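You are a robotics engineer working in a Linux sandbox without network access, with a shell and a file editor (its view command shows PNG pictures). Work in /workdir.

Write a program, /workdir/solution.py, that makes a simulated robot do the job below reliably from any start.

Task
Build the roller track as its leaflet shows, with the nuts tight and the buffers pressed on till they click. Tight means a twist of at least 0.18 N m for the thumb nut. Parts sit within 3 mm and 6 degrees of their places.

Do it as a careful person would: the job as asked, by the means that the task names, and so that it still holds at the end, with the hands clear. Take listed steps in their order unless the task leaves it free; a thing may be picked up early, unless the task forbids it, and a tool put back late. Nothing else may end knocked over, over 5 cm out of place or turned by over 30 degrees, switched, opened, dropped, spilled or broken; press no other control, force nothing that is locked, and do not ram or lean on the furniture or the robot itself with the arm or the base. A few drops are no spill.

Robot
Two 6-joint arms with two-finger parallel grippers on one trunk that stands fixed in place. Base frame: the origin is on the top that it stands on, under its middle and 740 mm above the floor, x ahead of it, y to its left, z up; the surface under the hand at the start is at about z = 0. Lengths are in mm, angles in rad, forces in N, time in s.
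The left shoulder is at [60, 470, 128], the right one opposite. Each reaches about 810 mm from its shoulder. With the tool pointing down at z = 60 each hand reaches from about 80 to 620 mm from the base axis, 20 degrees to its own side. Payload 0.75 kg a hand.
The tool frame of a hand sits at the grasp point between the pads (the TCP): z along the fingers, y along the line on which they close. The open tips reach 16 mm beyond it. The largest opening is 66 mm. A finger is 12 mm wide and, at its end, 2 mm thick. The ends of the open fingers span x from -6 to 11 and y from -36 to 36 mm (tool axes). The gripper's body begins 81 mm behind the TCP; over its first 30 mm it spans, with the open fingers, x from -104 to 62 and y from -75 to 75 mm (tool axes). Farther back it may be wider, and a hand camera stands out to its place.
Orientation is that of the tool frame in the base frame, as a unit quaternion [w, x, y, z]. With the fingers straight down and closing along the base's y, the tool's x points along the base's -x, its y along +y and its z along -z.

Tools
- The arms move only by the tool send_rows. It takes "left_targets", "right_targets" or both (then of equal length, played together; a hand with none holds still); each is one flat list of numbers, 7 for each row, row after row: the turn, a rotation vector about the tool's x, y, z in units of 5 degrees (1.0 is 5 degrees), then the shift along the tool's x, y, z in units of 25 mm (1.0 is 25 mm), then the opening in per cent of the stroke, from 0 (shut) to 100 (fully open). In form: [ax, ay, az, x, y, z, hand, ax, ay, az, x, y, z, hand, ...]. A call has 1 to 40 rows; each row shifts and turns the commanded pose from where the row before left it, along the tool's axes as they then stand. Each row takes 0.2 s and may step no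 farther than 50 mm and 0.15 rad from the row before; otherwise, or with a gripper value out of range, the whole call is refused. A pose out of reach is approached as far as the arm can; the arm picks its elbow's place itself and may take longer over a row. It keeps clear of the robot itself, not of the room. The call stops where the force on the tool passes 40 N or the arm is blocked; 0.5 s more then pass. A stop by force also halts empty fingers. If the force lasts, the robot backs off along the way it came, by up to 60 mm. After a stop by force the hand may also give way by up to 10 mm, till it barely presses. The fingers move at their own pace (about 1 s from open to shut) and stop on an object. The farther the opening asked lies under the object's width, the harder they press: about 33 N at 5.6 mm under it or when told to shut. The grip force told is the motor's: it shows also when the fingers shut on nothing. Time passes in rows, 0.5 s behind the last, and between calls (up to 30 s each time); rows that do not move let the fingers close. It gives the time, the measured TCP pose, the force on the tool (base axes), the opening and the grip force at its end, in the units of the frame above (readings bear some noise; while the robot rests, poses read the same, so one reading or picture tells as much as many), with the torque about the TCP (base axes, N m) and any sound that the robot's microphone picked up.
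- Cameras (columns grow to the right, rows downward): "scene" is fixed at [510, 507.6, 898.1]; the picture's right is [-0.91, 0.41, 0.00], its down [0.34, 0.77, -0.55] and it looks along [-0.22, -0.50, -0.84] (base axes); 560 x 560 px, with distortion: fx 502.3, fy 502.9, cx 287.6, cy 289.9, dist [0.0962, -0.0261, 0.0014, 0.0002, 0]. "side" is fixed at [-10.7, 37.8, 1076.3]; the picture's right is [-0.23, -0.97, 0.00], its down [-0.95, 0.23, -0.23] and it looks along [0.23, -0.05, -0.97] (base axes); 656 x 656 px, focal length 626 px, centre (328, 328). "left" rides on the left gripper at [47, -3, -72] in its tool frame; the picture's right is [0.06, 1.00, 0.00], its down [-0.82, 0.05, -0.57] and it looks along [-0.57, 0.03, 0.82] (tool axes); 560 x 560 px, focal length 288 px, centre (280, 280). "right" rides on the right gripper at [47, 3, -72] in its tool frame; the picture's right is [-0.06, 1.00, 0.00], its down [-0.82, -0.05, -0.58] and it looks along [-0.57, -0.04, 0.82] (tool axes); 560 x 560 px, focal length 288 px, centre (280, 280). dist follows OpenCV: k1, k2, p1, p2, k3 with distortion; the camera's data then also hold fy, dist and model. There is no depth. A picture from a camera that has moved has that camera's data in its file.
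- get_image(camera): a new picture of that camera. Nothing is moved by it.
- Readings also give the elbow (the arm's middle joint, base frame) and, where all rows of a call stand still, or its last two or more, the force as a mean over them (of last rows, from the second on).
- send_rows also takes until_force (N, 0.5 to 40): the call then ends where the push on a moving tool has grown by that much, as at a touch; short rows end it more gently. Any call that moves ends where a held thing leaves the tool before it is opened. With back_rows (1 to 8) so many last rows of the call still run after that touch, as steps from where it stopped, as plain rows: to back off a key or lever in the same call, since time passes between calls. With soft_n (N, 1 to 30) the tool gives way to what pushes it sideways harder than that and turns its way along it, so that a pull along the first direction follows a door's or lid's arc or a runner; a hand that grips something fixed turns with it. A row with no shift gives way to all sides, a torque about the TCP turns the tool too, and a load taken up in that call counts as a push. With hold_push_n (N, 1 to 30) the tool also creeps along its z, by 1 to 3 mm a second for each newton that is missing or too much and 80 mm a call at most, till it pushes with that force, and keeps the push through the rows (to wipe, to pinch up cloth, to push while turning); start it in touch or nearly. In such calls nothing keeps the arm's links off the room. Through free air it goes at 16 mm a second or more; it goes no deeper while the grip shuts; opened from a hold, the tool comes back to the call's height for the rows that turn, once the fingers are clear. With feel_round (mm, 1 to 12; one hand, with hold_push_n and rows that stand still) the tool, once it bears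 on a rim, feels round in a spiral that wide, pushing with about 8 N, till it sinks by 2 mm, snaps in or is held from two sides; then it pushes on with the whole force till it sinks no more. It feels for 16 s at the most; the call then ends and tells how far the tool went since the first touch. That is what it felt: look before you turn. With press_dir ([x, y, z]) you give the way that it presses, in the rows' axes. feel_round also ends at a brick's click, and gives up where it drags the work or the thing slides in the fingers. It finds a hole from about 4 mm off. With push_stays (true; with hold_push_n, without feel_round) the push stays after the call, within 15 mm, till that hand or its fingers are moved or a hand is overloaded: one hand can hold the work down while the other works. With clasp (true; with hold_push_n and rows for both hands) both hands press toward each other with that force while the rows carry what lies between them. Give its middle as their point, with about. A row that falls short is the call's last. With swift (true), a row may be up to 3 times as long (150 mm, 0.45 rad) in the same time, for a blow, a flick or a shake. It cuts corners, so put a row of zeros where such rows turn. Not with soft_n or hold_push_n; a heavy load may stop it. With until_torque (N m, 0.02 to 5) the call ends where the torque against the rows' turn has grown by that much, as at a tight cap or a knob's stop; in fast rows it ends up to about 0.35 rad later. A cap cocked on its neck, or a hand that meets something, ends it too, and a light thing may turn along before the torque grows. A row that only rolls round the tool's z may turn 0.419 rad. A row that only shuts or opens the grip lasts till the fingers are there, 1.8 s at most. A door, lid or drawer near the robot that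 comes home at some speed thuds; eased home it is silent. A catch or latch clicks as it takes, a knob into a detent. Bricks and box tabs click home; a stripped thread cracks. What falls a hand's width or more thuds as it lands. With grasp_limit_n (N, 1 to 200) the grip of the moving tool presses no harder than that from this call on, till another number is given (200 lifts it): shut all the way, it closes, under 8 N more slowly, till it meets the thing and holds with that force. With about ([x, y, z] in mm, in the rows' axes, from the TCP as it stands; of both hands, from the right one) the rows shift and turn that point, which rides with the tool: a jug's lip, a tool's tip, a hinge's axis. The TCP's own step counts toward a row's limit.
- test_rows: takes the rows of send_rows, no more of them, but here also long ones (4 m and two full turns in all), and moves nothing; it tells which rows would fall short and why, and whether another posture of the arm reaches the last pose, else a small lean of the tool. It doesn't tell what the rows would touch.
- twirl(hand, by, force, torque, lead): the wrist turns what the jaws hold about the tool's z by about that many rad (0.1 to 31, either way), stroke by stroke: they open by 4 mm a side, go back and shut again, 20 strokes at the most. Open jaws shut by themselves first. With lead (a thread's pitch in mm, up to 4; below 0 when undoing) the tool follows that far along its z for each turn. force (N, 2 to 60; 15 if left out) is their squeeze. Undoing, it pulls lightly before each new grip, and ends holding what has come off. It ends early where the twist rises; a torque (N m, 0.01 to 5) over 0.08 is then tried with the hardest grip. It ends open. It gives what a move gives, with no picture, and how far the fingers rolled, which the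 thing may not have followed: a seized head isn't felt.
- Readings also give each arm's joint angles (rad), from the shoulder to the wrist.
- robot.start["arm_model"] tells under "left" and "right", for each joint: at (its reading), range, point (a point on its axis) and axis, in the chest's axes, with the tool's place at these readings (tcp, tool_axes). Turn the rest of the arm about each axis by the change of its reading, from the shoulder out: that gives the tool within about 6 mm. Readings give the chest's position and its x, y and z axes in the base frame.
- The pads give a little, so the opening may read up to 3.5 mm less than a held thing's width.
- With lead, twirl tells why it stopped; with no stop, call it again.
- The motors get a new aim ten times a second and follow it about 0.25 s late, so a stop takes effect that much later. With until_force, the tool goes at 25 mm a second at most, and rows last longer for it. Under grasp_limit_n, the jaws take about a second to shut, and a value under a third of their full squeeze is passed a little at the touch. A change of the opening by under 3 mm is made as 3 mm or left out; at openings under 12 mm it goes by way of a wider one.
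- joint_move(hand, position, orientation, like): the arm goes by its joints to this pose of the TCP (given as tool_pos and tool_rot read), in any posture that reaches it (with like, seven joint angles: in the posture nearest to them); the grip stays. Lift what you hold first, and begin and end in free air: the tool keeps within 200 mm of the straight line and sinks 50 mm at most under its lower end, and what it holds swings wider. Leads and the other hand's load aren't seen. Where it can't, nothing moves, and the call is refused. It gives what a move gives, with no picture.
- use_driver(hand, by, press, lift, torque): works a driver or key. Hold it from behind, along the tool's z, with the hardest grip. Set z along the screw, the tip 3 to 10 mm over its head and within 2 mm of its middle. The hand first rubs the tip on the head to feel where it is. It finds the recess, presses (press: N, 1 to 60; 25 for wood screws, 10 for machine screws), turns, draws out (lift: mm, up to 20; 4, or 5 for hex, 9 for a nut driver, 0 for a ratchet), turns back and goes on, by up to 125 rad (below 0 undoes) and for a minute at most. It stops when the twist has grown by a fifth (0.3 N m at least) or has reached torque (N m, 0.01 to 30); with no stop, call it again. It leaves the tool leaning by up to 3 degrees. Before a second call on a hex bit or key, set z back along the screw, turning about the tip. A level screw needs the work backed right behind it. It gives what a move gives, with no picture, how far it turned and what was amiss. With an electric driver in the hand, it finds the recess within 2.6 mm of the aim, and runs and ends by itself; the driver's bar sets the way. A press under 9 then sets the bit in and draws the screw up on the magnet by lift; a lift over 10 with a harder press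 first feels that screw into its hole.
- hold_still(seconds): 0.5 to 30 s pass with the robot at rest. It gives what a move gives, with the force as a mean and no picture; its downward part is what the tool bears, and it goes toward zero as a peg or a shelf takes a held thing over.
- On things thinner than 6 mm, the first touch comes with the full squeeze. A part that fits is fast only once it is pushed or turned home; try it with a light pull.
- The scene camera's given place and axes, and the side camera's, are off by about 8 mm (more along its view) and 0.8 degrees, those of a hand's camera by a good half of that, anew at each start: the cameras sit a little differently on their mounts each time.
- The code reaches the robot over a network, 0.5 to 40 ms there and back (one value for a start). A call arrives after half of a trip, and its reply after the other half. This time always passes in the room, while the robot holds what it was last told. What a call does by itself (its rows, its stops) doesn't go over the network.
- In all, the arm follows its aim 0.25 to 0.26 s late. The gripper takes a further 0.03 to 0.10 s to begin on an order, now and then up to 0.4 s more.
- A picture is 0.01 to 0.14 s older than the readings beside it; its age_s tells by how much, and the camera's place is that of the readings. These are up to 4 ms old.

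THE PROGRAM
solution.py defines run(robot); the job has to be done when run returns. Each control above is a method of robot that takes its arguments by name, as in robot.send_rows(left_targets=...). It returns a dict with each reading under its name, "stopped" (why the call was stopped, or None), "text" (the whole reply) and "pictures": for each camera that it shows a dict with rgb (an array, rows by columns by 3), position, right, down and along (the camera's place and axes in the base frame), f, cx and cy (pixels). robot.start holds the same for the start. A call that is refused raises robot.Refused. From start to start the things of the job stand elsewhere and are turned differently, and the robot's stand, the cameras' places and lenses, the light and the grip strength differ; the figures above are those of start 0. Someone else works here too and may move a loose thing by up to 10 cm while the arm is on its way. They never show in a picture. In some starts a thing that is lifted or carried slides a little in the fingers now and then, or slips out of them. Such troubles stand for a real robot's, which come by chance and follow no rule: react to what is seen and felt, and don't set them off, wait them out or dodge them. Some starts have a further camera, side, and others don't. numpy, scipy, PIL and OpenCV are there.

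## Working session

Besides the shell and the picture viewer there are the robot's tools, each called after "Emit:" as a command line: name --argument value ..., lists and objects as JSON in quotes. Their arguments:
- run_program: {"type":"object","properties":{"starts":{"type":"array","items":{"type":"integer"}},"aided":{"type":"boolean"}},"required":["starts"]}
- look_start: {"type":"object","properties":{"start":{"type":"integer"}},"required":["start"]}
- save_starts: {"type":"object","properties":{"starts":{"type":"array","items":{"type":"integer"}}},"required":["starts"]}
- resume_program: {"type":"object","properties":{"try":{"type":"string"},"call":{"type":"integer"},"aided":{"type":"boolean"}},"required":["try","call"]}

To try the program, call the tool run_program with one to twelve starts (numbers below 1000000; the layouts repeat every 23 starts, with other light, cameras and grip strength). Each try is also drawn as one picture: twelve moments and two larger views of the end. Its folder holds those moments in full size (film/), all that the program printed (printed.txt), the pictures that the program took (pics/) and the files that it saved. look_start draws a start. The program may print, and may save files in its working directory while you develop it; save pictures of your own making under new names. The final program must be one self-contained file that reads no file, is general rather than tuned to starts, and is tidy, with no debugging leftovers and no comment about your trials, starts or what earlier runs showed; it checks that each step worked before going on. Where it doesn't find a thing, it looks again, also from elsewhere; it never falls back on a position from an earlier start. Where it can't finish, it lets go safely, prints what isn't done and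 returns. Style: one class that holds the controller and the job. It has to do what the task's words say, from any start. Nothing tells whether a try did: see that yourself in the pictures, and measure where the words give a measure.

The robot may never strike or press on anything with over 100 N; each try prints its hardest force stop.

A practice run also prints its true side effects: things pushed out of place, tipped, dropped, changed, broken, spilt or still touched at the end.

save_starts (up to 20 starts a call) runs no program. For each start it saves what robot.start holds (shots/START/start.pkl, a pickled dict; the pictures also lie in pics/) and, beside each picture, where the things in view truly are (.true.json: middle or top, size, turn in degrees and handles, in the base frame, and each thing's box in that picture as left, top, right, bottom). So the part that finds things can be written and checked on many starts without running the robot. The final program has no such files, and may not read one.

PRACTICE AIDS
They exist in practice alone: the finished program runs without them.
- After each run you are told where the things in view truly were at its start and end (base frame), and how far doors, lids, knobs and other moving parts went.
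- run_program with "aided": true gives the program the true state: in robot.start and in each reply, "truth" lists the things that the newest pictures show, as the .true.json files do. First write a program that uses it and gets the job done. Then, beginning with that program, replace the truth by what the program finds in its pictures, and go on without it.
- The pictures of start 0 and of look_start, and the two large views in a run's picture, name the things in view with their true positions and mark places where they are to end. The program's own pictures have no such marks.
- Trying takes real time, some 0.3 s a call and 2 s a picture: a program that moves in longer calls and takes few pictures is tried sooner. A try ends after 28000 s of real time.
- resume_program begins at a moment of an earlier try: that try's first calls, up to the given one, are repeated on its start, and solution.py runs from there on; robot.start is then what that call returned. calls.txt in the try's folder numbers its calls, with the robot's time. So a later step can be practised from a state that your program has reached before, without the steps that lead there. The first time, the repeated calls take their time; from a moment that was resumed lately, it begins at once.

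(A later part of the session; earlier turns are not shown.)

```bash
cd /workdir/dev; cat src/4_motion.py src/5_finding.py
```

```text
# ------------------------------------------------------------------------------------------------------- the job

class TrackBuilder:
    """Drives both arms and does the job. A step that goes wrong raises RuntimeError and is tried anew."""

    def __init__(self, robot):
        self.robot, self.reading = robot, robot.start
        self.arms = {hand: Record(aim=self.joints(hand), slack=np.zeros(6), gap=STROKE, load=None, wood=None,
                                  mount=CAMERA[hand], mount_doubt=np.diag([4, 4, 4, 0.015, 0.015, 0.015]) ** 2)
                     for hand in SIDE}
        self.errors = np.zeros(39)
        self.frame, self.parts, self.clicked = None, [], False
        self.attempt, self.failures, self.frame_lost = None, [], False
        self.fixtures = {"robot": (ROBOT, np.eye(4)), "walls": (walls(-550, 690), np.eye(4)),
                         "leaflet": (solid(boxes=[((0, -400, 0), (4, 250, 305))]), shift(500, 0, 0) @ LEAFLET_LEAN),
                         "unseen": (solid(boxes=[((-100, -800, 0), (800, 800, 128))]), np.eye(4))}
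        self.adopt(self.errors)

    # ---- where the arms are

    def joints(self, hand):
        """The joint angles as read, made finer with the pose that is read beside them."""
        joints = np.delete(self.reading[hand + "_joint angles"], 2)
        pose, weights = forward(hand, joints), np.repeat([1 / 0.15, 1 / 0.0012], 3)
        read = Rotation.from_quat(np.roll(self.reading[hand + "_tool_rot"], -1))
        miss = np.r_[self.reading[hand + "_tool_pos"] - pose[:3, 3],
                     (read * Rotation.from_matrix(pose[:3, :3].T)).as_rotvec()]
        effect = jacobian(hand, joints) * weights[:, None]
        return joints + np.linalg.solve(effect.T @ effect + np.eye(6) / 0.0007 ** 2, effect.T @ (miss * weights))

    def model(self, hand, errors):
        """An arm's joint offsets, its camera's pose on the tool and the error of its stand."""
        own, foot = errors[:36].reshape(2, 18)[int(hand == "right")], shift(SHOULDER[hand] - 48 * Z)
        return own[:6], twist(own[6:12]) @ self.arms[hand].mount, foot @ twist(own[12:]) @ inv(foot)

    def adopt(self, errors):
        self.errors = errors
        for hand, arm in self.arms.items():
            arm.offsets, arm.camera, arm.stand = self.model(hand, errors)

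    def tool(self, hand, joints=None):
        """Where the tool truly is, now or at these joint readings."""
        arm = self.arms[hand]
        return arm.stand @ forward(hand, (self.joints(hand) if joints is None else joints) + arm.offsets)

    def posture(self, hand, pose):
        """The joint readings at which the tool truly has this pose."""
        return inverse(hand, inv(self.arms[hand].stand) @ pose) - self.arms[hand].offsets

    def room(self, hand, pose):
        """How far a pose is within reach, as an angle; below zero it is out of reach or too near the arm's foot."""
        joints = self.posture(hand, pose)
        body = pose[:3, 3] - 100 * pose[:3, 2] - SHOULDER[hand]
        out = norm(body[:2])
        foot = 166 + 22 * abs(pose[:2, 1] @ body[:2]) / out - 0.3 * max(body[2] + 10, 0)
        return min(joint_room(joints), joint_room(joints + self.arms[hand].offsets) + 0.05, (out - foot) / 100)

    # ---- what is in the way

    def things(self, *without):
        """Shapes and poses of all that stands on the table."""
        lying = [part for part in self.parts if part.hand is None and all(part is not other for other in without)]
        return ([(FRAME, self.frame)] * (self.frame is not None) + list(self.fixtures.values())
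                + [(part.kind.shape, self.place(part)) for part in lying]
                + [part.holder for part in self.parts if part.holder])

    def place(self, part):
        if part.hand:
            return self.tool(part.hand) @ part.grip
        return part.pose if part.seat is None else self.frame @ part.seat

    def body(self, hand, joints, gap, load=None):
        """Balls that cover the gripper, the forearm and a load, in the base frame."""
        balls = gripper_balls(round(gap))
        if load is not None:
            balls = np.r_[balls, carried(load.grip, load.kind.balls)]
        pose, _, points = chain(hand, joints + self.arms[hand].offsets)
        forearm = np.c_[np.linspace(points[3], points[2], 6)[1:], [42] * 5]
        return np.r_[carried(self.arms[hand].stand @ pose, balls), forearm]

    def gauge(self, hand, gap, load=None, without=(), alone=False):
        """A function that tells how far a posture keeps from the table, the things on it and the other arm."""
        things = [(shape, inv(pose)) for shape, pose in self.things(*without)]
        other = self.body(OTHER[hand], self.joints(OTHER[hand]), self.reading[OTHER[hand] + "_grip_width"])

        def clearance(joints):
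            balls = self.body(hand, joints, gap, load)
            elbow = chain(hand, joints)[2][2]
            upper_arm = np.c_[np.linspace(SHOULDER[hand], elbow, 6)[:4], [50] * 4]
            gaps = [balls[:, 2]] + [distance(shape, apply(back, balls[:, :3])) for shape, back in things]
            return min((np.min(gaps, 0) - balls[:, 3]).min(), apart(balls[:-5], upper_arm),
                       np.inf if alone else apart(balls, other))

        return clearance

    # ---- moving

    def call(self, control, **arguments):
        self.reading = getattr(self.robot, control)(**arguments)
        self.clicked = self.clicked or any("heard" in line and ("snap" in line or "click" in line)
                                           for line in self.reading["text"].splitlines())
        return self.reading["stopped"]

    def send(self, hand, aims, gap=None, rest=0):
        """Aim the joints at these angles, a row for each, then rest for some rows."""
        arm = self.arms[hand]
        arm.gap = arm.gap if gap is None else min(gap, STROKE)
        aims = [arm.aim, *aims]
        poses = [forward(hand, aim) for aim in aims]
        steps = [untwist(inv(one) @ two) for one, two in zip(poses, poses[1:])] + [np.zeros(6)] * rest
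        rows = np.array([[*step[3:] / (5 * DEG), *step[:3] / 25, arm.gap / STROKE * 100] for step in steps])
        for change in np.diff(aims, axis=0):
            arm.slack = np.clip(arm.slack + change / PLAY, -1, 1)
        arm.aim = aims[-1]
        for piece in np.array_split(rows, -(-len(rows) // 40)):
            stopped = self.call("send_rows", **{hand + "_targets": piece.ravel().tolist()})
            if stopped or "out of reach" in self.reading["text"]:
                arm.aim, arm.slack = self.joints(hand), np.zeros(6)
                raise RuntimeError(f"the {hand} arm was stopped: {stopped or 'out of reach'}")

    def rebase(self, hand):
        """In free air the aim leads the joints by their friction alone; this keeps errors from adding up."""
        arm = self.arms[hand]
        arm.aim = self.joints(hand) + SAG + arm.slack * PLAY

    def ease(self, hand):
        """Take off the push with which the arm bears on something."""
        arm, now = self.arms[hand], self.joints(hand)
        lag = np.clip(arm.aim - now, SAG - PLAY, SAG + PLAY)
        if abs(arm.aim - now - lag).max() > 0.003:
            self.send(hand, np.linspace(arm.aim, now + lag, 3)[1:])
            arm.slack = (lag - SAG) / PLAY

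    def line(self, hand, start, end, step=10.):
        """Postures along the straight way between two poses, without the first."""
        way = untwist(inv(start) @ end)
        count = int(max(norm(way[:3]), 250 * norm(way[3:])) / step) + 1
        return [self.posture(hand, between(start, end, k / count)) for k in range(1, count + 1)]

    def move(self, hand, target, point=PAD, step=15.):
        """Take a point of the tool precisely to its place at a pose nearby.

        Each joint is led by the lag that friction gives it. Where a joint would have to turn back by a hair,
        which it does unevenly, it stays and the others make up for it.
        """
        arm, now = self.arms[hand], self.joints(hand)
        path = np.array(self.line(hand, self.tool(hand), target, step))
        need, options = path[-1] - now, []
        effect = jacobian(hand, now, point) * np.array([1, 1, 0.35, 60, 60, 70])[:, None]
        for free in grid(*[(1, 0)] * 6):
            change = free * np.linalg.lstsq(effect * free, effect @ need, rcond=1e-4)[0]
            lead = free * (np.sign(change) - arm.slack) * PLAY * 0.8
            options.append((norm(effect @ (change - need)) ** 2 + norm(0.22 * effect * lead) ** 2, change, lead))
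        _, change, lead = min(options, key=lambda option: option[0])
        aims = np.clip(arm.aim - now, SAG - PLAY - 0.012, SAG + PLAY + 0.012) + lead + [now, *(path + change - need)]
        self.send(hand, [*aims[1:-1], 0.25 * aims[-2] + 0.75 * aims[-1], aims[-1]] if abs(need).max() > 0.015
                  else aims[-1:])
        turned = self.joints(hand) - now
        arm.slack = np.where((abs(turned) > 0.001) & (turned * change > 0), np.sign(turned), arm.slack)

    def settle(self, hand, target, point=PAD, within=0.45, span=20.):
        """Move till a point of the tool, and what reaches a span beyond it, is within so many mm over its place."""
        for _ in range(8):
            self.move(hand, target, point)
            error = target @ inv(self.tool(hand))
            miss = apply(target, point) - apply(self.tool(hand), point)
            if norm([*miss[:2], span * error[1, 0]]) < within and -within - 1 < miss[2] < within + 2.5:
                break
        return miss

    def route(self, hand, target, gap, load):
        """Legs of postures that lead to a pose clear of everything, with a wide margin if that can be had."""
        gauge = self.gauge(hand, gap, load)
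        clearance = functools.lru_cache(None)(lambda joints: gauge(np.array(joints)))

        def exits(joints):
            pose, ways = self.tool(hand, joints), [[[joints]]]
            for lift in (20, 45, 80, 120):
                for end in (shift(Z * lift) @ pose, pose @ shift(Z * -lift))[:1 + (load is None)]:
                    leg = [joints, *self.line(hand, pose, end)]
                    if min(map(joint_room, leg)) > -0.03:
                        ways.append([leg])
            return ways + [[*way, sweep(way[0][-1], way[0][-1] + share * (np.r_[joints[0], high, joints[5]] - way[0][-1]))]
                           for way in ways[:3] for high, share in ((RAISED, 0.3), (RAISED, 0.6), (RAISED, 1), (TUCKED, 1))]

        def clear(path, first, last):
            index = 0
            while index < len(path):
                spare = clearance(tuple(path[index])) - min(margin, first + margin / 7 * index - 2.5,
                                                            last + margin / 7 * (len(path) - 1 - index) - 2.5)
                if spare < 0:
                    return False
                index += 1 + int(spare / 15)
            return True

        start, goal = self.joints(hand), self.posture(hand, target)
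        first, last = gauge(start), gauge(goal)
        for margin in (15, 9, 4):
            outs = [way for way in exits(start) if clear(np.vstack(way), first, np.inf)]
            ins = [way for way in exits(goal) if clear(np.vstack(way), last, np.inf)]
            routes = [[*out, sweep(out[-1][-1], back[-1][-1]), *[leg[::-1] for leg in back[::-1]]]
                      for out in outs for back in ins]
            for legs in sorted(routes, key=lambda legs: sum(map(len, legs))):
                if clear(np.vstack(legs), first, last):
                    return legs
        raise RuntimeError(f"the {hand} arm has no clear way")

    def travel(self, hand, target, gap=None):
        """Go to a pose by a way that is clear."""
        arm = self.arms[hand]
        width = arm.load.kind.width if arm.load else max(arm.gap, gap or 0)
        legs = self.route(hand, target, width, arm.load)
        self.ease(hand)
        self.send(hand, [legs[0][0] + SAG, *(aim + SAG for leg in legs for aim in paced(hand, leg))], gap)
        self.rebase(hand)

    def park(self, hand):
        resting = np.r_[0.15, RAISED, 0]
        if abs(self.joints(hand) - resting).max() > 0.1:
            self.travel(hand, self.tool(hand, resting))

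    # ---- calibration

    def look(self, hand, masked=True):
        arm = self.arms[hand]
        picture = self.robot.get_image(camera=hand)["pictures"][hand]
        view = make_view(picture, arm.camera, self.reading[hand + "_grip_width"] if masked else None, arm.wood)
        view.hand, view.joints = hand, self.joints(hand)
        view.pose = self.tool(hand) @ arm.camera
        return view

    def find_mount(self, hand):
        """Find the camera's place on the hand from the fingers' edges at two openings."""
        arm = self.arms[hand]
        pose, doubt = inv(arm.mount), arm.mount_doubt
        for gap in (STROKE, 30):
            self.send(hand, [], gap, rest=1)
            view, outline = self.look(hand, masked=False), finger_outline(self.reading[hand + "_grip_width"])
            fit = locate(view, outline, pose, doubt, tries=3000)
            fit = refine(view, outline, pose, doubt, fit.pose, rounds=((2, 0.6), (2, 0.5)))
            if fit.score > 0.7:
                pose, doubt = fit.pose, inv(inv(doubt) + 2 * fit.information)
        arm.mount, arm.mount_doubt = inv(pose), doubt + np.diag([0.1, 0.05, 0.15, 5e-4, 5e-4, 5e-4]) ** 2
        self.adopt(self.errors)
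        self.send(hand, [], STROKE, rest=1)

    def expect(self, view, frame):
        """The frame's pose in a view by the present errors, and how it changes with each of them."""
        def predict(errors):
            offsets, camera, stand = self.model(view.hand, errors)
            return (inv(stand @ forward(view.hand, view.joints + offsets) @ camera)
                    @ frame @ twist([*errors[36:38], 0, 0, 0, errors[38]]))

        pose = predict(self.errors)
        return pose, np.transpose([untwist(inv(pose) @ predict(self.errors + 1e-4 * one)) / 1e-4 for one in np.eye(39)])

    def adjust(self, views, frame):
        """Fit both arms' errors and the frame's place to all views of it. Gives their covariance."""
        prior = np.diag(([0.02, 0.015, 0.015, 0.06, 0.025, 0.06] + [1] * 6 + [1.5] * 3 + [0.007] * 3) * 2
                        + [25, 25, 0.1]) ** 2
        prior[6:12, 6:12], prior[24:30, 24:30] = self.arms["left"].mount_doubt, self.arms["right"].mount_doubt
        for settled in (False, False, True):
            information, pull = inv(prior), -inv(prior) @ self.errors
            for view in views:
                pose, effect = self.expect(view, frame)
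                miss = untwist(inv(pose) @ view.fit.pose)
                weight = inv(inv(view.fit.information + 1e-6 * np.eye(6)) + spread([0.15] * 3 + [6e-4] * 3, inv(pose)))
                weight /= max(1, settled * miss @ weight @ miss / 15)
                information += effect.T @ weight @ effect
                pull += effect.T @ weight @ miss
            self.adopt(self.errors + np.linalg.solve(information, pull))
        self.frame = frame @ twist([*self.errors[36:38], 0, 0, 0, self.errors[38]])
        return inv(information)

    def vantage(self, hand, point, yaw, pitch, roll, away):
        """A pose from which the camera sees a point, as near to the asked one as the arm reaches safely."""
        clearance, home = self.gauge(hand, STROKE), (np.array([250, -300 * SIDE[hand], 0]) - point) * (1, 1, 0)
        for back, less, rise in sorted(grid(range(0, 300, 15), range(0, 40, 8), range(0, 80, 20)),
                                       key=lambda change: change @ (1, 3, 1.5)):
            pose = turn(Z * yaw * DEG) @ turn(Y * (pitch - less) * DEG) @ turn(X * roll * DEG) @ DOWN
            pose = shift(point + home / norm(home) * back + Z * rise) @ pose @ shift(0.42 * away, 0, -0.9 * away)
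            if self.room(hand, pose) > 0.02 and clearance(self.posture(hand, pose)) > 10:
                return pose
        raise RuntimeError(f"the {hand} arm can't get a view")

    def heading(self, hand, point):
        return np.arctan2(*(point - SHOULDER[hand])[1::-1]) / DEG

    def spot_frame(self, view, error):
        """Search a whole view for the frame; error is how far off the camera's pose may be, in mm."""
        fits = []
        for guess in frame_guesses(view):
            pose = inv(view.pose) @ guess
            doubt = spread([8, 8, 0.1, 1e-3, 1e-3, 0.04], np.eye(4)) + spread([error] * 3 + [error / 170] * 3, inv(pose))
            fits.append(locate(view, FRAME, pose, doubt, self.blockers(view, on_frame=guess), tries=3000))
        return max((fit for fit in fits if fit.score > 0.72 and fit.count > 150), key=lambda fit: fit.score, default=None)

    def find_frame(self, hands, error):
        for hand, point, yaw in itertools.product(hands, ((230, -40), (200, 60), (260, -140)), (0, 40)):
            self.park(OTHER[hand])
            self.travel(hand, self.vantage(hand, np.r_[point, 40], yaw * SIDE[hand], 25, 0, 210), STROKE)
            view = self.look(hand)
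            fit = self.spot_frame(view, error)
            if fit:
                return upright(view.pose @ fit.pose)
        raise RuntimeError("the frame can't be found")

    def calibrate(self):
        """Learn each arm's true geometry from eight views of the frame. Gives the views, or None if they disagree."""
        frame = self.find_frame(("right", "left"), 5)
        views, self.errors[36:] = [], 0
        doubt = self.adjust(views, frame)
        for hand in ("right", "left"):
            self.park(OTHER[hand])
            side, middle = SIDE[hand], self.frame[:3, 3] + 40 * Z
            out = self.heading(hand, middle) * side
            for yaw, pitch, roll, away, beyond in (
                    (0, 30, 0, 200, -30), (-20, 5, 15, 130, -40), (10, 20, 25, 130, 40), (out - 60, 20, 10, 150, -70),
                    (out, 25, 0, 190, 0), (out, 0, 0, 130, -20), (out + 50, 10, -15, 140, -50),
                    (out + 50, 20, 25, 130, 30)):
                self.travel(hand, self.vantage(hand, middle + Y * beyond * side, yaw * side, pitch, roll * side, away))
                self.send(hand, [], rest=1)
                view = self.look(hand)
                pose, effect = self.expect(view, frame)
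                fit = locate(view, FRAME, pose, 1.5 * effect @ doubt @ effect.T + np.diag([0.3] * 3 + [1e-3] * 3) ** 2,
                             tries=3000)
                view.fit = refine(view, FRAME, fit.pose, 100 * np.eye(6), fit.pose, rounds=((3, 1), (2, 0.6)))
                if view.fit.score > 0.72:
                    views.append(view)
                    doubt = self.adjust(views, frame)
            if sum(view.hand == hand for view in views) < 6:
                return None
        for view in views:
            view.pose = self.tool(view.hand, view.joints) @ self.arms[view.hand].camera
        for hand, arm in self.arms.items():
            arm.wood = np.median([view.wood for view in views if view.hand == hand], 0)
        return views

    # ---- finding the parts

    def blockers(self, view, without=None, on_frame=None):
        """Shapes that may hide something in a view, posed in the camera's axes: all things, or just the parts that
        would hide the frame if it had the pose on_frame."""
        parts = [part for part in self.parts if part is not without]
        things = [(part.kind.shape, self.place(part) if on_frame is None or part.seat is None or part.hand
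                   else on_frame @ part.seat) for part in parts]
        if on_frame is None:
            things += [(FRAME, self.frame)] + [part.holder for part in self.parts if part.holder]
        return [(shape, inv(view.pose) @ pose) for shape, pose in things]

    def fit_part(self, view, name, pose, sigmas, without=None):
        """Fit a part near a pose that is known to these deviations along and about the base's axes."""
        kind, others = KINDS[name], self.blockers(view, without)
        if name in HOLDERS and not (without and without.holder) and pose[2, 3] < kind.rests[0][1] + 3:
            others.append((HOLDERS[name], inv(view.pose) @ pose))
        fit = (relocate if without else locate)(view, kind.shape, inv(view.pose) @ pose,
                                                spread(sigmas, inv(facing(pose))), others)
        fit.good = fit.score > 0.62 and fit.count >= 24 and colour_share(view, kind, fit.pose, others) > 0.7
        fit.evidence = hole_evidence(view, fit.pose, others) if name == "buffer" else 0.
        fit.range, fit.pose = norm(fit.pose[:3, 3]), view.pose @ fit.pose
        return fit

    def weigh(self, part, fits):
        """Add up what fits tell about a buffer's two ends, and turn it round if they speak for that."""
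        part.evidence += sum(fit.evidence * (fit.pose[:3, 2] @ part.pose[:3, 2]) for fit in fits)
        if part.evidence < 0:
            part.pose, part.evidence = part.pose @ END_OVER, -part.evidence

    def fits_there(self, kind, pose, without=None):
        """Whether a part could be at a pose without running into what is known."""
        balls = apply(pose, kind.balls[:, :3])
        return all((distance(shape, apply(inv(at), balls)) - kind.balls[:, 3]).min() > -5
                   for shape, at in self.things(without) if shape is not TRAY and (without is None or not without.holder
                                                                                   or shape is not without.holder[0]))

    def sightings(self, view, name, rests, without=None):
        """All good fits in a view of a kind of part that lies in one of these ways, and isn't something else."""
        kind, fits = KINDS[name], []
        for lying, height, size, heights in rests:
            for spot in blobs(from_above(view, kind.colour, heights)[0], size):
                pose = shift(Z * height) @ spot @ lying
                if self.on_table(pose[:3, 3]) and self.fits_there(kind, pose, without):
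                    swing = np.clip(3 / size[0], 0.02, 0.1) if size[0] > size[1] else 1e-3
                    fits.append(self.fit_part(view, name, pose, [3, 3, 0.6, 0.004, 0.004, swing], without))
        return [fit for fit in fits if fit.good]

    def on_table(self, point):
        shape, pose = self.fixtures["leaflet"]
        local = apply(inv(pose), point)
        return point[0] > -40 and point[1] < 420 and not (local[0] > -5 and abs(local[1]) < 215 and shape is LEAFLET)

    def find_leaflet(self, views):
        """Fit the leaflet's board, starting from where its white foot meets the table."""
        fits = []
        for view in views:
            white = from_above(view, "white", (0,))[0] & (MAP[..., 0] > 470) & (MAP[..., 0] < 620)
            white = cv2.morphologyEx(white.astype(np.uint8), cv2.MORPH_OPEN, np.ones((9, 2), np.uint8)) > 0
            white &= abs(MAP[..., 1] + 90) < 300
            rows = np.flatnonzero(white.any(1))
            if len(rows) > 60:
                foot = MAP[rows, white[rows].argmax(1)]
                for y in (foot[:, 1].min() + 215, foot[:, 1].max() - 215):
                    pose = shift(np.percentile(foot[:, 0], 30), y, 0) @ LEAFLET_LEAN
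                    fit = locate(view, LEAFLET, inv(view.pose) @ pose,
                                 spread([5, 10, 0.5, 0.003, 0.01, 0.04], inv(facing(pose))), self.blockers(view),
                                 tries=1500)
                    fits.append((fit.score * min(fit.count, 80) * (fit.score > 0.6), view.pose @ fit.pose))
        merit, pose = max(fits, key=lambda entry: entry[0], default=(0, None))
        if merit > 25:
            self.fixtures["leaflet"] = LEAFLET, pose

    def find_walls(self, views):
        """The walls to the right and ahead stand where the table's wood is last seen."""
        wood, covered = np.sum([from_above(view, "wood", (0,)) for view in views], 0)
        right = MAP[:, 0, 1][wood[:, 150:].sum(1) > 0.4 * covered[:, 150:].sum(1) + 20].min(initial=-550)
        ahead = MAP[0, :, 0][wood[:220].sum(0) > 0.4 * covered[:220].sum(0) + 10].max(initial=690)
        self.fixtures["walls"] = walls(right, ahead), np.eye(4)

    def glance(self, point, yaw=0, pitch=18, away=215):
        """A view from well above of the table round a point, by the hand that is nearer or is carrying something."""
        point = np.r_[point[:2], 0]
        hand = min(SIDE, key=lambda hand: (self.arms[hand].load is None, norm(point - SHOULDER[hand])))
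        self.park(OTHER[hand])
        self.travel(hand, self.vantage(hand, point, self.heading(hand, point) + yaw, pitch, 0, away),
                    None if self.arms[hand].load else STROKE)
        return self.look(hand)

    def take_stock(self, views):
        """List the parts that these views show. Tells whether they are all there."""
        self.parts = []
        self.fixtures.pop("tray", None)
        unseen = self.fixtures.pop("unseen")
        for name in sorted(KINDS, key=lambda name: -KINDS[name].rests[0][2][0]):
            fits = [fit for view in views for fit in self.sightings(view, name, KINDS[name].rests)]
            for _ in range(KINDS[name].count):
                if fits:
                    groups = [[fit for fit in fits if norm(fit.pose[:, 3] - one.pose[:, 3]) < 14] for one in fits]
                    group = max(groups, key=lambda group: sum(fit.score - 0.5 for fit in group))
                    best = max(group, key=lambda fit: fit.score * min(fit.count, 60) ** 0.3 / fit.range ** 0.2)
                    part = Record(name=name, kind=KINDS[name], pose=best.pose, seat=None, hand=None, grip=None,
                                  holder=(HOLDERS[name], best.pose) if name in HOLDERS else None,
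                                  done=False, lost=False, mishaps=0, evidence=0.)
                    self.weigh(part, group)
                    self.parts.append(part)
                    fits = [fit for fit in fits if distance(KINDS[name].shape,
                                                            apply(inv(best.pose), fit.pose[None, :3, 3]))[0] > 4]
        racked = [part.pose for part in self.parts if "roller" in part.name and part.pose[2, 3] > 18]
        if racked:
            self.fixtures["tray"] = TRAY, shift(*np.mean(racked, 0)[:2, 3], 0) @ facing(upright(racked[0]))
        self.fixtures["unseen"] = unseen
        return len(self.parts) == sum(kind.count for kind in KINDS.values())

    def survey(self, views):
        """Look over the table till all parts are found, from other sides where some are missing."""
        for yaw in (0, 60, -60):
            views += [self.glance(point, yaw) for point in LOOKOUTS]
            self.find_leaflet(views)
            self.find_walls(views)
            if self.take_stock(views):
                break
        del self.fixtures["unseen"]

    def search(self, part):
        """Look for a part that isn't where it was: first there, then all over the table."""
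        last = part.pose[:2, 3]
        points = sorted(LOOKOUTS, key=lambda point: norm(point - last))
        for point, yaw in [(last, 0), (last, 50), *((point, yaw) for yaw in (0, -50) for point in points)]:
            view = self.glance(point, yaw)
            fits = self.sightings(view, part.name, part.kind.rests + part.kind.falls, part)
            if point is last:
                fits.append(self.fit_part(view, part.name, part.pose, [2, 2, 2, 0.03, 0.03, 0.03], part))
            best = max((fit for fit in fits if fit.good), key=lambda fit: fit.score, default=None)
            if best:
                part.pose, part.lost, part.evidence = best.pose, False, 0.
                self.weigh(part, [best])
                if part.holder and abs(best.pose[2, 3] - part.holder[1][2, 3]) < 4:
                    part.holder = part.holder[0], best.pose
                return
        raise LookupError(f"the {part.name} can't be found")

    def find_hole(self, part):
        """Look at a buffer from several sides, till it is plain which end has the hole."""
        point = part.pose[:3, 3]
        ahead = point - min(SHOULDER.values(), key=lambda shoulder: norm(point - shoulder))
        along = (np.arctan2(*part.pose[1::-1, 2]) - np.arctan2(*ahead[1::-1])) / DEG
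        for yaw in sorted((along + np.array([0, 180, 30, 210, -30, 150]) + 180) % 360 - 180, key=abs)[::2]:
            if part.evidence < 0.7:
                self.sense_part(self.glance(point, yaw, -8, 150), part)

    def search_frame(self):
        """Look for the frame from above, all round where it was."""
        for yaw in (0, 50, -50):
            view, fits = self.glance(self.frame[:2, 3], yaw), []
            steps = sorted(grid(*[range(-100, 101, 25)] * 2, [0]), key=norm)
            for guess in [*frame_guesses(view), *(upright(self.frame) @ shift(step) for step in steps)]:
                pose = inv(view.pose) @ guess
                doubt = spread([10, 10, 0.1, 2e-4, 2e-4, 0.08], np.eye(4)) + spread([0.6] * 3 + [0.003] * 3, inv(pose))
                fit = locate(view, FRAME, pose, doubt, self.blockers(view, on_frame=guess), tries=3000)
                if fit.score > 0.72 and fit.count > 100:
                    self.frame, self.frame_lost = view.pose @ fit.pose, False
                    return
        raise LookupError("the frame can't be found")
```

```bash
cd /workdir/dev; cat src/6_planning.py src/7_job.py src/9_end.py
```

```text
    # ---- planning

    def spot_pose(self, spot):
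        return spot.pose if spot.seat is None else self.frame @ spot.seat

    def stance(self, hand, part, pose, grip):
        """The best tool pose for holding a part by a grip at a pose, with its cost; None if there is none."""
        kind, options, best = part.kind, [], None
        plumb = part.name == "thumb nut" and pose[2, 3] > 70
        for same in kind.alike:
            tool = pose @ same @ inv(grip)
            lean = np.arccos(max(-tool[2, 2], -1) * 0.999999)
            if lean < (5 if plumb else 62) * DEG and self.room(hand, tool) > 0.02:
                room = min(self.room(hand, each) for each in (tool, shift(Z * kind.lift) @ tool, tool @ STANDOFF))
                if room > 0.02:
                    failed = sum(offset(tool, other.tool) < 12 for other in self.failures if other.hand == hand)
                    options.append(((lean / 0.6) ** 2 + 0.08 / room + 1.5 * failed, tool))
        clearance = options and self.gauge(hand, kind.width + kind.play, without=(part,), alone=True)
        for cost, tool in sorted(options, key=lambda option: option[0]):
            if best and cost > best.cost - 0.2:
                break
            spare = clearance(self.posture(hand, tool))
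            if spare > 0.5:
                spare = min(spare, *(clearance(self.posture(hand, each)) - extra for each, extra in (
                    (tool @ shift(Z * -15), 0), (tool @ STANDOFF, 3), (shift(Z * kind.lift) @ tool, 2))))
            if spare > 0.5 and (best is None or cost + 2 / spare < best.cost):
                best = Record(hand=hand, grip=grip, tool=tool, cost=cost + 2 / spare)
        return best

    def stances(self, part, pose, choices):
        """For those of the choices of hand and grip that serve at a pose, the stance."""
        found = {key: self.stance(key[0], part, pose, grip) for key, grip in choices.items()}
        return {key: stance for key, stance in found.items() if stance}

    def best_stance(self, part, pose):
        found = self.stances(part, pose, {(hand, number): grip for hand in SIDE
                                          for number, (grip, _) in enumerate(grips(part.name))})
        if not found:
            raise RuntimeError(f"the {part.name} can't be reached")
        return min(found.values(), key=lambda stance: stance.cost)

    def free_spots(self, part, count=8):
        """Roomy places on the table, those that both arms reach first."""
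        points = grid(range(90, 460, 15), range(-330, 200, 15), [15])
        free = np.min([distance(shape, apply(inv(pose), points)) for shape, pose in self.things(part)], 0)
        reach = cdist(points, list(SHOULDER.values())).max(1)
        merit, spots = np.minimum(free, 70) - 0.5 * (reach - 560).clip(0), []
        for point in points[free > 30][np.argsort(-merit[free > 30])]:
            if len(spots) < count and all(norm(point - other) > 50 for other in spots):
                spots.append(point)
        return [point * (1, 1, 0) for point in spots]

    def stopovers(self, part, takers):
        """Places where a part can change hands or grips: a free slot, a spot on the table, or in the air."""
        if "roller" in part.name:
            taken = [self.place(other)[:3, 3] for other in self.parts]
            return [Record(seat=slot, air=False) for slot in SLOTS
                    if norm(taken - (self.frame @ slot)[:3, 3], axis=1).min() > 25]
        if part.name in HOLDERS:
            return [Record(seat=None, pose=shift(x, y, 190) @ ACROSS, air=True) for x, y in ((300, 0), (360, 0), (300, -80))]
        lying, height = part.kind.rests[0][:2]
        return [Record(seat=None, air=False,
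                       pose=shift(point + Z * height) @ turn(Z * (self.heading(hand, point) + 180) * DEG) @ lying)
                for point in self.free_spots(part) for hand in takers]

    def plan(self, part, seat):
        """How to take a part (stance), where to bring it next (spot) and, in the air, who takes it there (taker)."""
        kind = part.kind
        choices = {(hand, number): grip for hand in SIDE for number, (grip, _) in enumerate(grips(part.name))}
        extra = {key: grips(part.name)[key[1]][1] for key in choices}
        if part.hand:
            starts = {(part.hand, -1): Record(hand=part.hand, grip=part.grip, cost=0)}
            choices[part.hand, -1], extra[part.hand, -1] = part.grip, 0
        else:
            starts = self.stances(part, self.place(part), choices)
        ends = self.stances(part, self.frame @ seat, choices)
        plans = [Record(stance=starts[key], spot=Record(seat=seat, air=False), cost=starts[key].cost + end.cost + extra[key])
                 for key, end in ends.items() if key in starts]
        for spot in self.stopovers(part, {hand for hand, _ in ends}) if starts and ends else ():
            least = min(start.cost for start in starts.values()) + min(end.cost for end in ends.values()) + STOPOVER
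            if any(plan.cost < least + (plan.spot.seat is not seat) * 2.5 for plan in plans):
                break
            there = self.stances(part, self.spot_pose(spot), {key: choices[key] for key in {*starts, *ends}})
            for first, second in itertools.product(starts.keys() & there.keys(), ends.keys() & there.keys()):
                pair = there[first], there[second]
                if not spot.air or first[0] != second[0] and 3 < apart(*(
                        self.body(one.hand, self.posture(one.hand, one.tool), kind.width + kind.play) for one in pair)):
                    plans.append(Record(stance=starts[first], spot=spot, giver=pair[0], taker=pair[1], cost=(
                        starts[first].cost + pair[0].cost + pair[1].cost + ends[second].cost + extra[first]
                        + extra[second] + STOPOVER)))
        if not plans:
            raise RuntimeError(f"no way to bring the {part.name} to its place")
        return min(plans, key=lambda plan: plan.cost)

    # ---- measuring up close

    def sense_frame(self, view):
        """Measure the frame anew in a view, so that a nudge or an error of the arm doesn't count."""
        guess, others = inv(view.pose) @ upright(self.frame), self.blockers(view, on_frame=self.frame)
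        for moved, enough in ((1.5, 20), (12, 50)):
            doubt = (spread([moved, moved, 0.1, 2e-4, 2e-4, moved / 150], np.eye(4))
                     + spread([0.6] * 3 + [0.003] * 3, inv(guess)))
            fit = locate(view, FRAME, guess, doubt, others, tries=int(450 * moved))
            if fit.score > 0.65 and fit.count >= enough:
                self.frame = view.pose @ fit.pose
                return fit
            if fit.count < 20 and moved < 5:
                return fit
        self.frame_lost = True
        raise RuntimeError("the frame isn't where it was")

    def sense_part(self, view, part):
        """Measure a part anew where it lies."""
        swing = 1e-3 if part.name == "thumb nut" else np.clip(2.5 / part.kind.shape.high.max(), 0.015, 0.06)
        fit = self.fit_part(view, part.name, self.place(part), [2, 2, 1, 0.005, 0.005, swing], part)
        if not fit.good:
            part.lost = True
            raise RuntimeError(f"the {part.name} isn't where it was")
        part.pose, part.seat = fit.pose, None
        self.weigh(part, [fit])

    def sense_grip(self, view, part):
        """Measure how a part sits in the fingers, which squash a rubber buffer a little."""
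        squash = min(1, (self.reading[part.hand + "_grip_width"] + 1.3) / part.kind.width) if part.name == "buffer" else 1
        seen = inv(self.arms[part.hand].camera) @ np.diag([1, squash, 1, 1])
        doubt = spread([1.2, 0.2, 1.2, 0.004, 0.025, 0.004], inv(part.grip) @ shift(PAD))
        fit = relocate(view, part.kind.shape, seen @ part.grip, doubt, self.blockers(view, part))
        if fit.score > 0.55 and fit.count > 15:
            part.grip = inv(seen) @ fit.pose
        return fit

    # ---- handling

    def holding(self, hand, part):
        return -4 < self.reading[hand + "_grip_width"] - part.kind.width < 2

    def check_hold(self, part):
        if not self.holding(part.hand, part):
            raise RuntimeError(f"the {part.name} slipped out")

    def grasp(self, part, stance):
        """Close the fingers on a part, after a look at it from two distances."""
        hand, kind, self.attempt = stance.hand, part.kind, stance
        hold = inv(self.place(part)) @ stance.tool
        self.travel(hand, stance.tool @ STANDOFF, kind.width + kind.play)
        for back, within in ((22, 1.2), (0, 0.8)):
            self.sense_part(self.look(hand), part)
            if offset(stance.tool, part.pose @ hold) > 8:
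                self.attempt = None
                raise RuntimeError(f"the {part.name} lies differently than planned for")
            miss = self.settle(hand, part.pose @ hold @ shift(Z * -back), within=within)
        if norm(miss) > 4:
            raise RuntimeError(f"the fingers can't get round the {part.name}")
        slip = untwist(inv(self.tool(hand) @ shift(PAD)) @ part.pose @ hold @ shift(PAD))
        self.send(hand, [], 0, rest=1)
        if not self.holding(hand, part):
            raise RuntimeError(f"the fingers missed the {part.name}")
        part.hand, self.arms[hand].load = hand, part
        part.grip = shift(PAD) @ twist(slip * (1, 0, 1, 0, 1, 0)) @ inv(shift(PAD)) @ stance.grip

    def release(self, hand, kind):
        """Open the fingers and draw them back."""
        self.arms[hand].load = None
        self.ease(hand)
        self.send(hand, [], kind.width + kind.play, rest=1)
        self.move(hand, self.tool(hand) @ STANDOFF, step=12)

    def pick(self, part, stance):
        self.park(OTHER[stance.hand])
        self.grasp(part, stance)
        self.move(stance.hand, shift(Z * part.kind.lift) @ self.tool(stance.hand), step=8)
        self.check_hold(part)

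    def hand_over(self, part, plan):
        giver, self.attempt = part.hand, plan.giver
        self.travel(giver, plan.giver.tool)
        self.check_hold(part)
        self.sense_grip(self.look(giver), part)
        part.pose, part.seat, part.hand = self.place(part), None, None
        try:
            self.grasp(part, self.taker(part, plan))
        finally:
            part.hand, part.lost = part.hand or giver, False
        self.release(giver, part.kind)
        self.park(giver)

    def taker(self, part, plan):
        return Record(hand=plan.taker.hand, grip=plan.taker.grip,
                      tool=part.pose @ inv(plan.giver.tool @ plan.giver.grip) @ plan.taker.tool)

    def aim_at(self, part, spot, height, aside=(0, 0)):
        """The tool pose that holds a part so high over a spot, and the part's foot in the tool's axes."""
        goal, now = self.spot_pose(spot), self.place(part)
        same = min(part.kind.alike, key=lambda same: offset(goal @ same, now))
        tool = shift(Z * height + goal[:3, :2] @ aside) @ goal @ same @ inv(part.grip)
        return tool, apply(inv(goal @ same @ inv(part.grip)), goal[:3, 3] + Z * part.kind.shape.low[2])

    def height(self, part, spot):
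        return self.place(part)[2, 3] - self.spot_pose(spot)[2, 3]

    def sense_held(self, part, spot):
        """Measure a held part, and the frame if that is where it is to go."""
        self.check_hold(part)
        view, before = self.look(part.hand), (self.frame, part.grip)
        self.sense_grip(view, part)
        if spot.seat is not None:
            self.sense_frame(view)
        if offset(before[0], self.frame) > 8 or offset(before[1], part.grip) > 8:
            self.attempt = None
            raise RuntimeError(f"the {part.name} or the frame has shifted")

    def set_in(self, part, spot):
        """Bring a held part over its spot, line it up by sight and lower it; where it catches, try a little aside."""
        hand, kind = part.hand, part.kind
        stance = self.attempt = self.stance(hand, part, self.spot_pose(spot), part.grip)
        if stance is None:
            raise RuntimeError(f"the {part.name} can't be set down as it is held")
        self.park(OTHER[hand])
        self.travel(hand, shift(Z * kind.lift) @ stance.tool)
        if spot.seat is None:
            self.sense_held(part, spot)
            self.settle(hand, *self.aim_at(part, spot, 6), within=2)
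            return
        span = 0.8 * kind.shape.high[0]
        for aside in NUDGES:
            for above, within in ((8, 1.2), (3, 0.5)):
                self.sense_held(part, spot)
                self.settle(hand, *self.aim_at(part, spot, kind.depth + above, aside), within, span)
            for _ in range(2):
                self.move(hand, *self.aim_at(part, spot, max(kind.depth - 7, kind.loose - 2), aside))
                self.sense_held(part, spot)
                if self.height(part, spot) < max(kind.depth - 4, (kind.depth + kind.loose) / 2):
                    return
            self.move(hand, *self.aim_at(part, spot, kind.depth + 12))
        if part.name == "buffer":
            part.grip, part.evidence = part.grip @ END_OVER, 1.
        raise RuntimeError(f"the {part.name} won't go in")

    def push_home(self, part, spot):
        """Lower a part till it rests, and make a buffer or a nut fast. Tells whether that worked."""
        loose = 0 if spot.seat is None else part.kind.loose
        for _ in range(3):
            if self.height(part, spot) > loose + 0.6:
                self.move(part.hand, *self.aim_at(part, spot, loose - 1.5), step=8)
        if spot.seat is not None and part.name == "buffer":
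            return self.press_on(part, spot)
        if spot.seat is not None and part.name == "thumb nut":
            return self.tighten(part)
        return True

    def press_on(self, part, spot):
        """Press harder and harder till the click is heard."""
        hand = part.hand
        for depth in range(3, 30, 3):
            if self.clicked or self.reading[hand + "_contact_force"][2] > 33:
                break
            self.move(hand, *self.aim_at(part, spot, -depth), step=3)
        return self.clicked

    def tighten(self, part):
        arm = self.arms[part.hand]
        self.ease(part.hand)
        self.call("twirl", hand=part.hand, by=31, force=15, torque=0.26, lead=1.5)
        arm.gap, arm.slack = self.reading[part.hand + "_grip_width"], np.zeros(6)
        self.rebase(part.hand)
        return True

    def leave(self, part, spot, last):
        """Push a part home, let go of it and look where it has ended. A buffer that has clicked is home."""
        hand = part.hand
        try:
            fast = self.push_home(part, spot)
        finally:
            sink = self.height(part, spot) if part.name == "thumb nut" or self.height(part, spot) < 4 else 0
            part.pose, part.seat, part.hand = shift(Z * -sink) @ self.place(part), None, None
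            if last and self.clicked and part.name == "buffer":
                part.seat, part.done = spot.seat, True
            self.release(hand, part.kind)
        view = self.look(hand)
        if spot.seat is not None:
            self.sense_frame(view)
        if not part.done:
            self.sense_part(view, part)
            if last and not (fast and self.sits(part, spot.seat, 2)):
                raise RuntimeError(f"the {part.name} isn't home")
        if last:
            part.seat, part.done = spot.seat, True

    def sits(self, part, seat, above):
        """Whether a part stands straight in a seat, no more than so far above its place."""
        miss, pose = (inv(self.frame @ seat) @ self.place(part)), self.place(part)
        tilt = abs(pose[2, 0]) if "roller" in part.name else norm(miss[2, :2])
        return norm(miss[:2, 3]) < 2.5 and -2.5 < miss[2, 3] < above and tilt < 5 * DEG

    def recover(self, part):
        """After a mishap, see what the hands still hold and get the empty ones clear."""
        if self.attempt:
            self.failures.append(self.attempt)
        part.mishaps, self.attempt = part.mishaps + 1, None
        if part.hand and not self.holding(part.hand, part):
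            self.arms[part.hand].load = None
            part.pose, part.seat, part.hand, part.lost = self.place(part), None, None, True
        for hand, arm in self.arms.items():
            if arm.load is None and self.tool(hand)[2, 3] < 130:
                self.move(hand, self.tool(hand) @ shift(Z * -35), step=10)

    def advance(self, part, seat):
        """Bring a part to its seat, or to a stop on the way there."""
        spot = Record(seat=seat)
        if self.frame_lost:
            self.search_frame()
        if part.lost:
            self.search(part)
        if part.name == "buffer" and part.hand is None:
            self.find_hole(part)
        if part.hand is None and (part.kind.loose or part.mishaps % 3) and self.sits(part, seat, part.kind.depth - 1):
            stance = self.best_stance(part, self.place(part))
            self.park(OTHER[stance.hand])
            self.grasp(part, stance)
            return self.leave(part, spot, True)
        plan, self.clicked = self.plan(part, seat), False
        if part.hand is None:
            self.pick(part, plan.stance)
        if plan.spot.air:
            return self.hand_over(part, plan)
        self.set_in(part, plan.spot)
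        return self.leave(part, plan.spot, plan.spot.seat is seat)

    def mount(self, name, seat):
        """Fill a seat with a part of this name, trying anew after each mishap."""
        place = (self.frame @ seat)[:, 3]
        for _ in range(12):
            try:
                part = min((part for part in self.parts if part.name == name and not part.done), key=lambda part: (
                    part.hand is None, norm(self.place(part)[:, 3] - place) > 15, part.mishaps // 2,
                    norm(self.place(part)[:, 3] - place)))
                self.advance(part, seat)
                self.attempt = None
            except (RuntimeError, self.robot.Refused) as mishap:
                print(f"trying again: {mishap}")
                self.recover(part)
            if part.done:
                return
        raise RuntimeError(f"a {name} couldn't be fitted")

    def prepare(self):
        for hand in ("right", "left"):
            self.park(hand)
            self.find_mount(hand)
        views = self.calibrate() or self.calibrate()
        if views is None:
            raise RuntimeError("the arms can't be calibrated")
        self.survey(views)

    def build(self):
        if not self.parts:
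            self.prepare()
        for name, seats in STEPS.items():
            for seat in sorted(seats, key=lambda seat: (self.frame @ seat)[1, 3]):
                if not any(part.done and np.allclose(part.seat, seat) for part in self.parts):
                    self.mount(name, seat)
        for hand in SIDE:
            self.park(hand)

def run(robot):
    TrackBuilder(robot).build()
```

```bash
cd /workdir/dev; cat wrapper.py harness.py show.py ed.py mk.sh; ls; ls ../runs
```

```text
import sys; sys.path.insert(0,'/workdir/dev')
from harness import *
def run(robot):
    b=Dev(Proxy(robot))
    try:
        import json
        r=json.load(open('/workdir/dev/resume.json'))
        if r and robot.start['time']>0:
            b.restore(pickle.load(open(f'/workdir/runs/{r[0]}/ck/{r[1]}.pkl','rb')));b.robot.n=r[1]
        b.build();b.checkpoint('end')
    except Exception: log(traceback.format_exc());b.checkpoint('failed');print('failed')
"""Development wrapper: logs, overlays, checkpoints."""
import pickle,time,os,sys,traceback,glob
import numpy as np, cv2
import main
from main import *
np.set_printoptions(linewidth=200,suppress=True,precision=2)
LOG=open('log.txt','w',buffering=1)
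def log(*a): print(*a,file=LOG)
def six(T): return (untwist(T)*[1,1,1,57.3,57.3,57.3]).round(1)
class Proxy:
    def __init__(s,r): s.r=r;s.n=0;s.start=r.start;s.Refused=r.Refused;s.last=None;s.truth=r.start.get('truth');s.t0=time.time()
    def __getattr__(s,name):
        f=getattr(s.r,name)
        def g(**k):
            s.n+=1;o=f(**k)
            if name=='get_image': s.last=o['pictures'][k['camera']];s.truth=o.get('truth')
            else:
                extra=[l for l in o['text'].split('\n') if l and not l.startswith(('left_','right_','time:','chest','left joints allow','right joints allow','stops so far','stopped in'))]
                if extra or o.get('stopped'): log(f'  [{s.n}] {name}',{a:b for a,b in k.items() if 'targets' not in a},'STOPPED' if o.get('stopped') else '',o.get('stopped') or '',extra)
            return o
        return g
def draw(view,items,rgb,k=1):
    im=np.clip(cv2.resize(rgb[:,:,::-1],None,fx=k,fy=k,interpolation=cv2.INTER_CUBIC)*1.3,0,255).astype(np.uint8)
    for j,(s,T,others) in enumerate(items):
        e=visible_edges(view,s,T,others);t=e.normals[:,::-1]*[1,-1]
        for a,b in zip((e.pixels+.5)*k-.5,t): cv2.line(im,tuple(np.rint((a-b*1.2)*16).astype(int)),tuple(np.rint((a+b*1.2)*16).astype(int)),[(0,0,255),(0,255,0),(255,0,255),(255,255,0)][j%4],1,cv2.LINE_AA,4)
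    return im
class Dev(TrackBuilder):
    def state(s):
        d={k:v for k,v in s.__dict__.items() if k not in('robot',)};d['reading']={k:v for k,v in s.reading.items() if k not in('pictures','truth')}
        d['fixtures']={k:(next((n for n in('TRAY','LEAFLET','ROBOT') if getattr(main,n) is sh),sh),p) for k,(sh,p) in s.fixtures.items()}
        memo={}
        def light(p):
            if id(p) not in memo: memo[id(p)]=Record(**{**p.__dict__,'kind':None,'holder':p.holder and p.holder[1].tolist()})
            return memo[id(p)]
        d['parts']=[light(p) for p in s.parts];d['arms']={h:Record(**{**a.__dict__,'load':a.load and light(a.load)}) for h,a in s.arms.items()}
        return d
    def restore(s,d):
        s.__dict__.update(d);s.fixtures={k:(getattr(main,sh) if isinstance(sh,str) else sh,p) for k,(sh,p) in s.fixtures.items()}
        for sh,_ in s.fixtures.values(): sh.__dict__.setdefault('fillet',None)
        for p in s.parts: p.__dict__.update({**dict(lost=False,mishaps=0,evidence=0.),**p.__dict__});p.kind=KINDS[p.name];p.holder=p.holder and (HOLDERS[p.name],np.array(p.holder))
    def checkpoint(s,tag=''):
        os.makedirs('ck',exist_ok=True);pickle.dump(s.state(),open(f'ck/{s.robot.n}.pkl','wb'));log(f'== checkpoint {s.robot.n} t={s.reading["time"]} real={time.time()-s.robot.t0:.0f} cpu={time.process_time():.0f}',tag)
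    def look(s,hand,masked=True):
        v=super().look(hand,masked);v.n=s.robot.n;os.makedirs('v',exist_ok=True);p=s.robot.last
        pickle.dump(dict(png=cv2.imencode('.jpg',p['rgb'],[cv2.IMWRITE_JPEG_QUALITY,98,cv2.IMWRITE_JPEG_SAMPLING_FACTOR,cv2.IMWRITE_JPEG_SAMPLING_FACTOR_444])[1],f=p['f'],cx=p['cx'],cy=p['cy'],hand=hand,joints=v.joints,pose=v.pose,gap=s.reading[hand+'_grip_width'] if masked else None,state=s.state(),truth=s.robot.truth),open(f'v/{v.n}.pkl','wb'))
        return v
    def _n(s): return f'[{s.robot.n}]'
    def sense_frame(s,view):
        a=s.frame;f=super().sense_frame(view);log(f'    {s._n()} frame {f.score:.2f}/{f.count} d',six(inv(a)@s.frame));return f
    def sense_grip(s,view,part):
        a=part.grip;f=super().sense_grip(view,part);log(f'    {s._n()} grip {f.score:.2f}/{f.count} d',six(part.grip@inv(a)),'w',s.reading[part.hand+'_grip_width'],'in frame',(inv(s.frame)@s.place(part))[:3,3].round(1));return f
    def fit_part(s,view,name,pose,sigmas,without=None):
        f=super().fit_part(view,name,pose,sigmas,without)
        if without is not None: log(f'    {s._n()} part {f.score:.2f}/{f.count} {f.good} d',six(inv(facing(pose)@inv(pose)@f.pose@inv(facing(pose)))@np.eye(4))*-1)
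        return f
    def settle(s,hand,target,point=PAD,within=.45,span=20):
        n=s.robot.n;m=super().settle(hand,target,point,within,span);log(f'    {s._n()} settle {s.robot.n-n}x miss',m.round(1),'rot',six(inv(s.tool(hand))@target)[3:],'F',s.reading[hand+'_contact_force']);return m
    def recover(s,part):
        log('  !! mishap',s._n(),traceback.format_exc(limit=0).strip(),[f'{f.name}:{f.lineno}' for f in traceback.extract_tb(sys.exc_info()[2]) if 'main.py' in f.filename]);super().recover(part)
    def press_on(s,part,spot):
        r=super().press_on(part,spot);log(f'    {s._n()} press',r,'F',s.reading[part.hand+'_contact_force'],'h',round(s.height(part,spot),1));return r
    def push_home(s,part,spot):
        r=super().push_home(part,spot);log(f'    {s._n()} home',r,'F',s.reading[part.hand+'_contact_force'],'h',round(s.height(part,spot),1));return r
    def sits(s,part,seat,above):
        r=super().sits(part,seat,above);log(f'    {s._n()} SITS {part.name}',r,(inv(s.frame@seat)@s.place(part))[:3,3].round(1));return r
    def plan(s,part,seat):
        s.checkpoint(part.name);p=super().plan(part,seat);log(f'  plan {part.name} at {s.place(part)[:3,3].round()} {p.stance.hand} cost {p.cost:.1f} tilt {np.arccos(-p.stance.grip[2,2]*.99999)/DEG:.0f}','direct' if p.spot.seat is seat else f'via {s.spot_pose(p.spot)[:3,3].round()}');return p
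def load_view(run,n,b=None):
    d=pickle.load(open(f'/workdir/runs/{run}/v/{n}.pkl','rb'));rgb=cv2.imdecode(d['png'],1)
    own=b is None
    if own: b=Dev.__new__(Dev);b.restore(d['state'])
    v=make_view(dict(rgb=rgb,f=d['f'],cx=d['cx'],cy=d['cy']),b.arms[d['hand']].camera,d['gap'],getattr(b.arms[d['hand']],'wood',None));v.rgb=rgb;v.hand=d['hand'];v.joints=d['joints'];v.n=n;v.truth=d['truth']
    v.pose=b.tool(v.hand,v.joints)@b.arms[v.hand].camera
    return v,b
def load_ck(run,n):
    b=Dev.__new__(Dev);b.restore(pickle.load(open(f'/workdir/runs/{run}/ck/{n}.pkl','rb')));return b
def compare(b,truth):
    out=[]
    for t in truth:
        c=[b.frame[:3,3]+38*Z] if t['name']=='track frame' else [b.place(p)[:3,3] for p in b.parts if p.name in t['name']]
        d=min((x-t['centre'] for x in c),key=norm,default=None);out.append(f"{t['name'].split()[-1]}{d.round(1) if d is not None else None}")
    return ' '.join(out)
"""show.py run n n ... : overlays of frame and parts on saved views"""
from harness import *
run=sys.argv[1];ims=[];k=float(os.environ.get('K',.9));crop=os.environ.get('C')
for n in map(int,sys.argv[2:]):
    v,b=load_view(run,n);back=inv(v.pose);items=[(FRAME,back@b.frame,b.blockers(v,on_frame=b.frame))] if b.frame is not None else []
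    items+=[(p.kind.shape,back@b.place(p),b.blockers(v,p)) for p in b.parts]
    im=draw(v,items if not os.environ.get('RAW') else [],v.rgb,k)
    if crop: x0,y0,x1,y1=(int(float(c)*k) for c in crop.split(','));im=im[y0:y1,x0:x1].copy()
    cv2.putText(im,str(n),(4,16),0,.5,(255,255,0),1);ims.append(im)
w=max(1,1600//ims[0].shape[1]);ims+=[ims[0]*0]*(-len(ims)%w if len(ims)>w else 0)
cv2.imwrite('/tmp/a.png',np.vstack([np.hstack(ims[i:i+w]) for i in range(0,len(ims),w)]))
def sub(f,a,b,n=1):
    f='/workdir/dev/'+f;s=open(f).read();assert s.count(a)>=1,(f,a);open(f,'w').write(s.replace(a,b) if n==0 else s.replace(a,b,n))
def span(f,a,b,new):
    f='/workdir/dev/'+f;s=open(f).read();i=s.index(a);j=s.index(b,i) if b else len(s);open(f,'w').write(s[:i]+new+s[j:])
#!/bin/sh
cat /workdir/dev/src/*.py > /workdir/dev/main.py && python -m py_compile /workdir/dev/main.py
__pycache__
an1.py
an2.py
an3.py
an4.py
ba.py
ba0.py
core0.py
ctl.py
ed.py
fing.pkl
fing0.py
fing1.py
fit1.pkl
fit2.pkl
fit3.pkl
frame0.py
g1.py
g2.py
g3.py
g4.py
g5.py
g6.py
g7.py
g8.py
geo.py
harness.py
kin.py
log.txt
main.py
mk.sh
mont.py
par1.pkl
par2.pkl
resume.json
show.py
src
t1.py
t10.py
t11.py
t12.py
t13.py
t14.py
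t15.py
t16.py
t17.py
t18.py
t19.py
t2.py
t3.py
t4.py
t5.py
t6.py
t7.py
t8.py
t9.py
truthlib.py
util.py
vis.py
wrapper.py
zoom.py
003_start1
004_start0
005_start0
005_start10
005_start5
006_start0
007_start1
008_start1
008_start10
008_start5
009_start15
009_start7
010_start15
010_start7
011_start7
012_start7
013_start7
014_start7
015_start7
016_start7
017_start7
```

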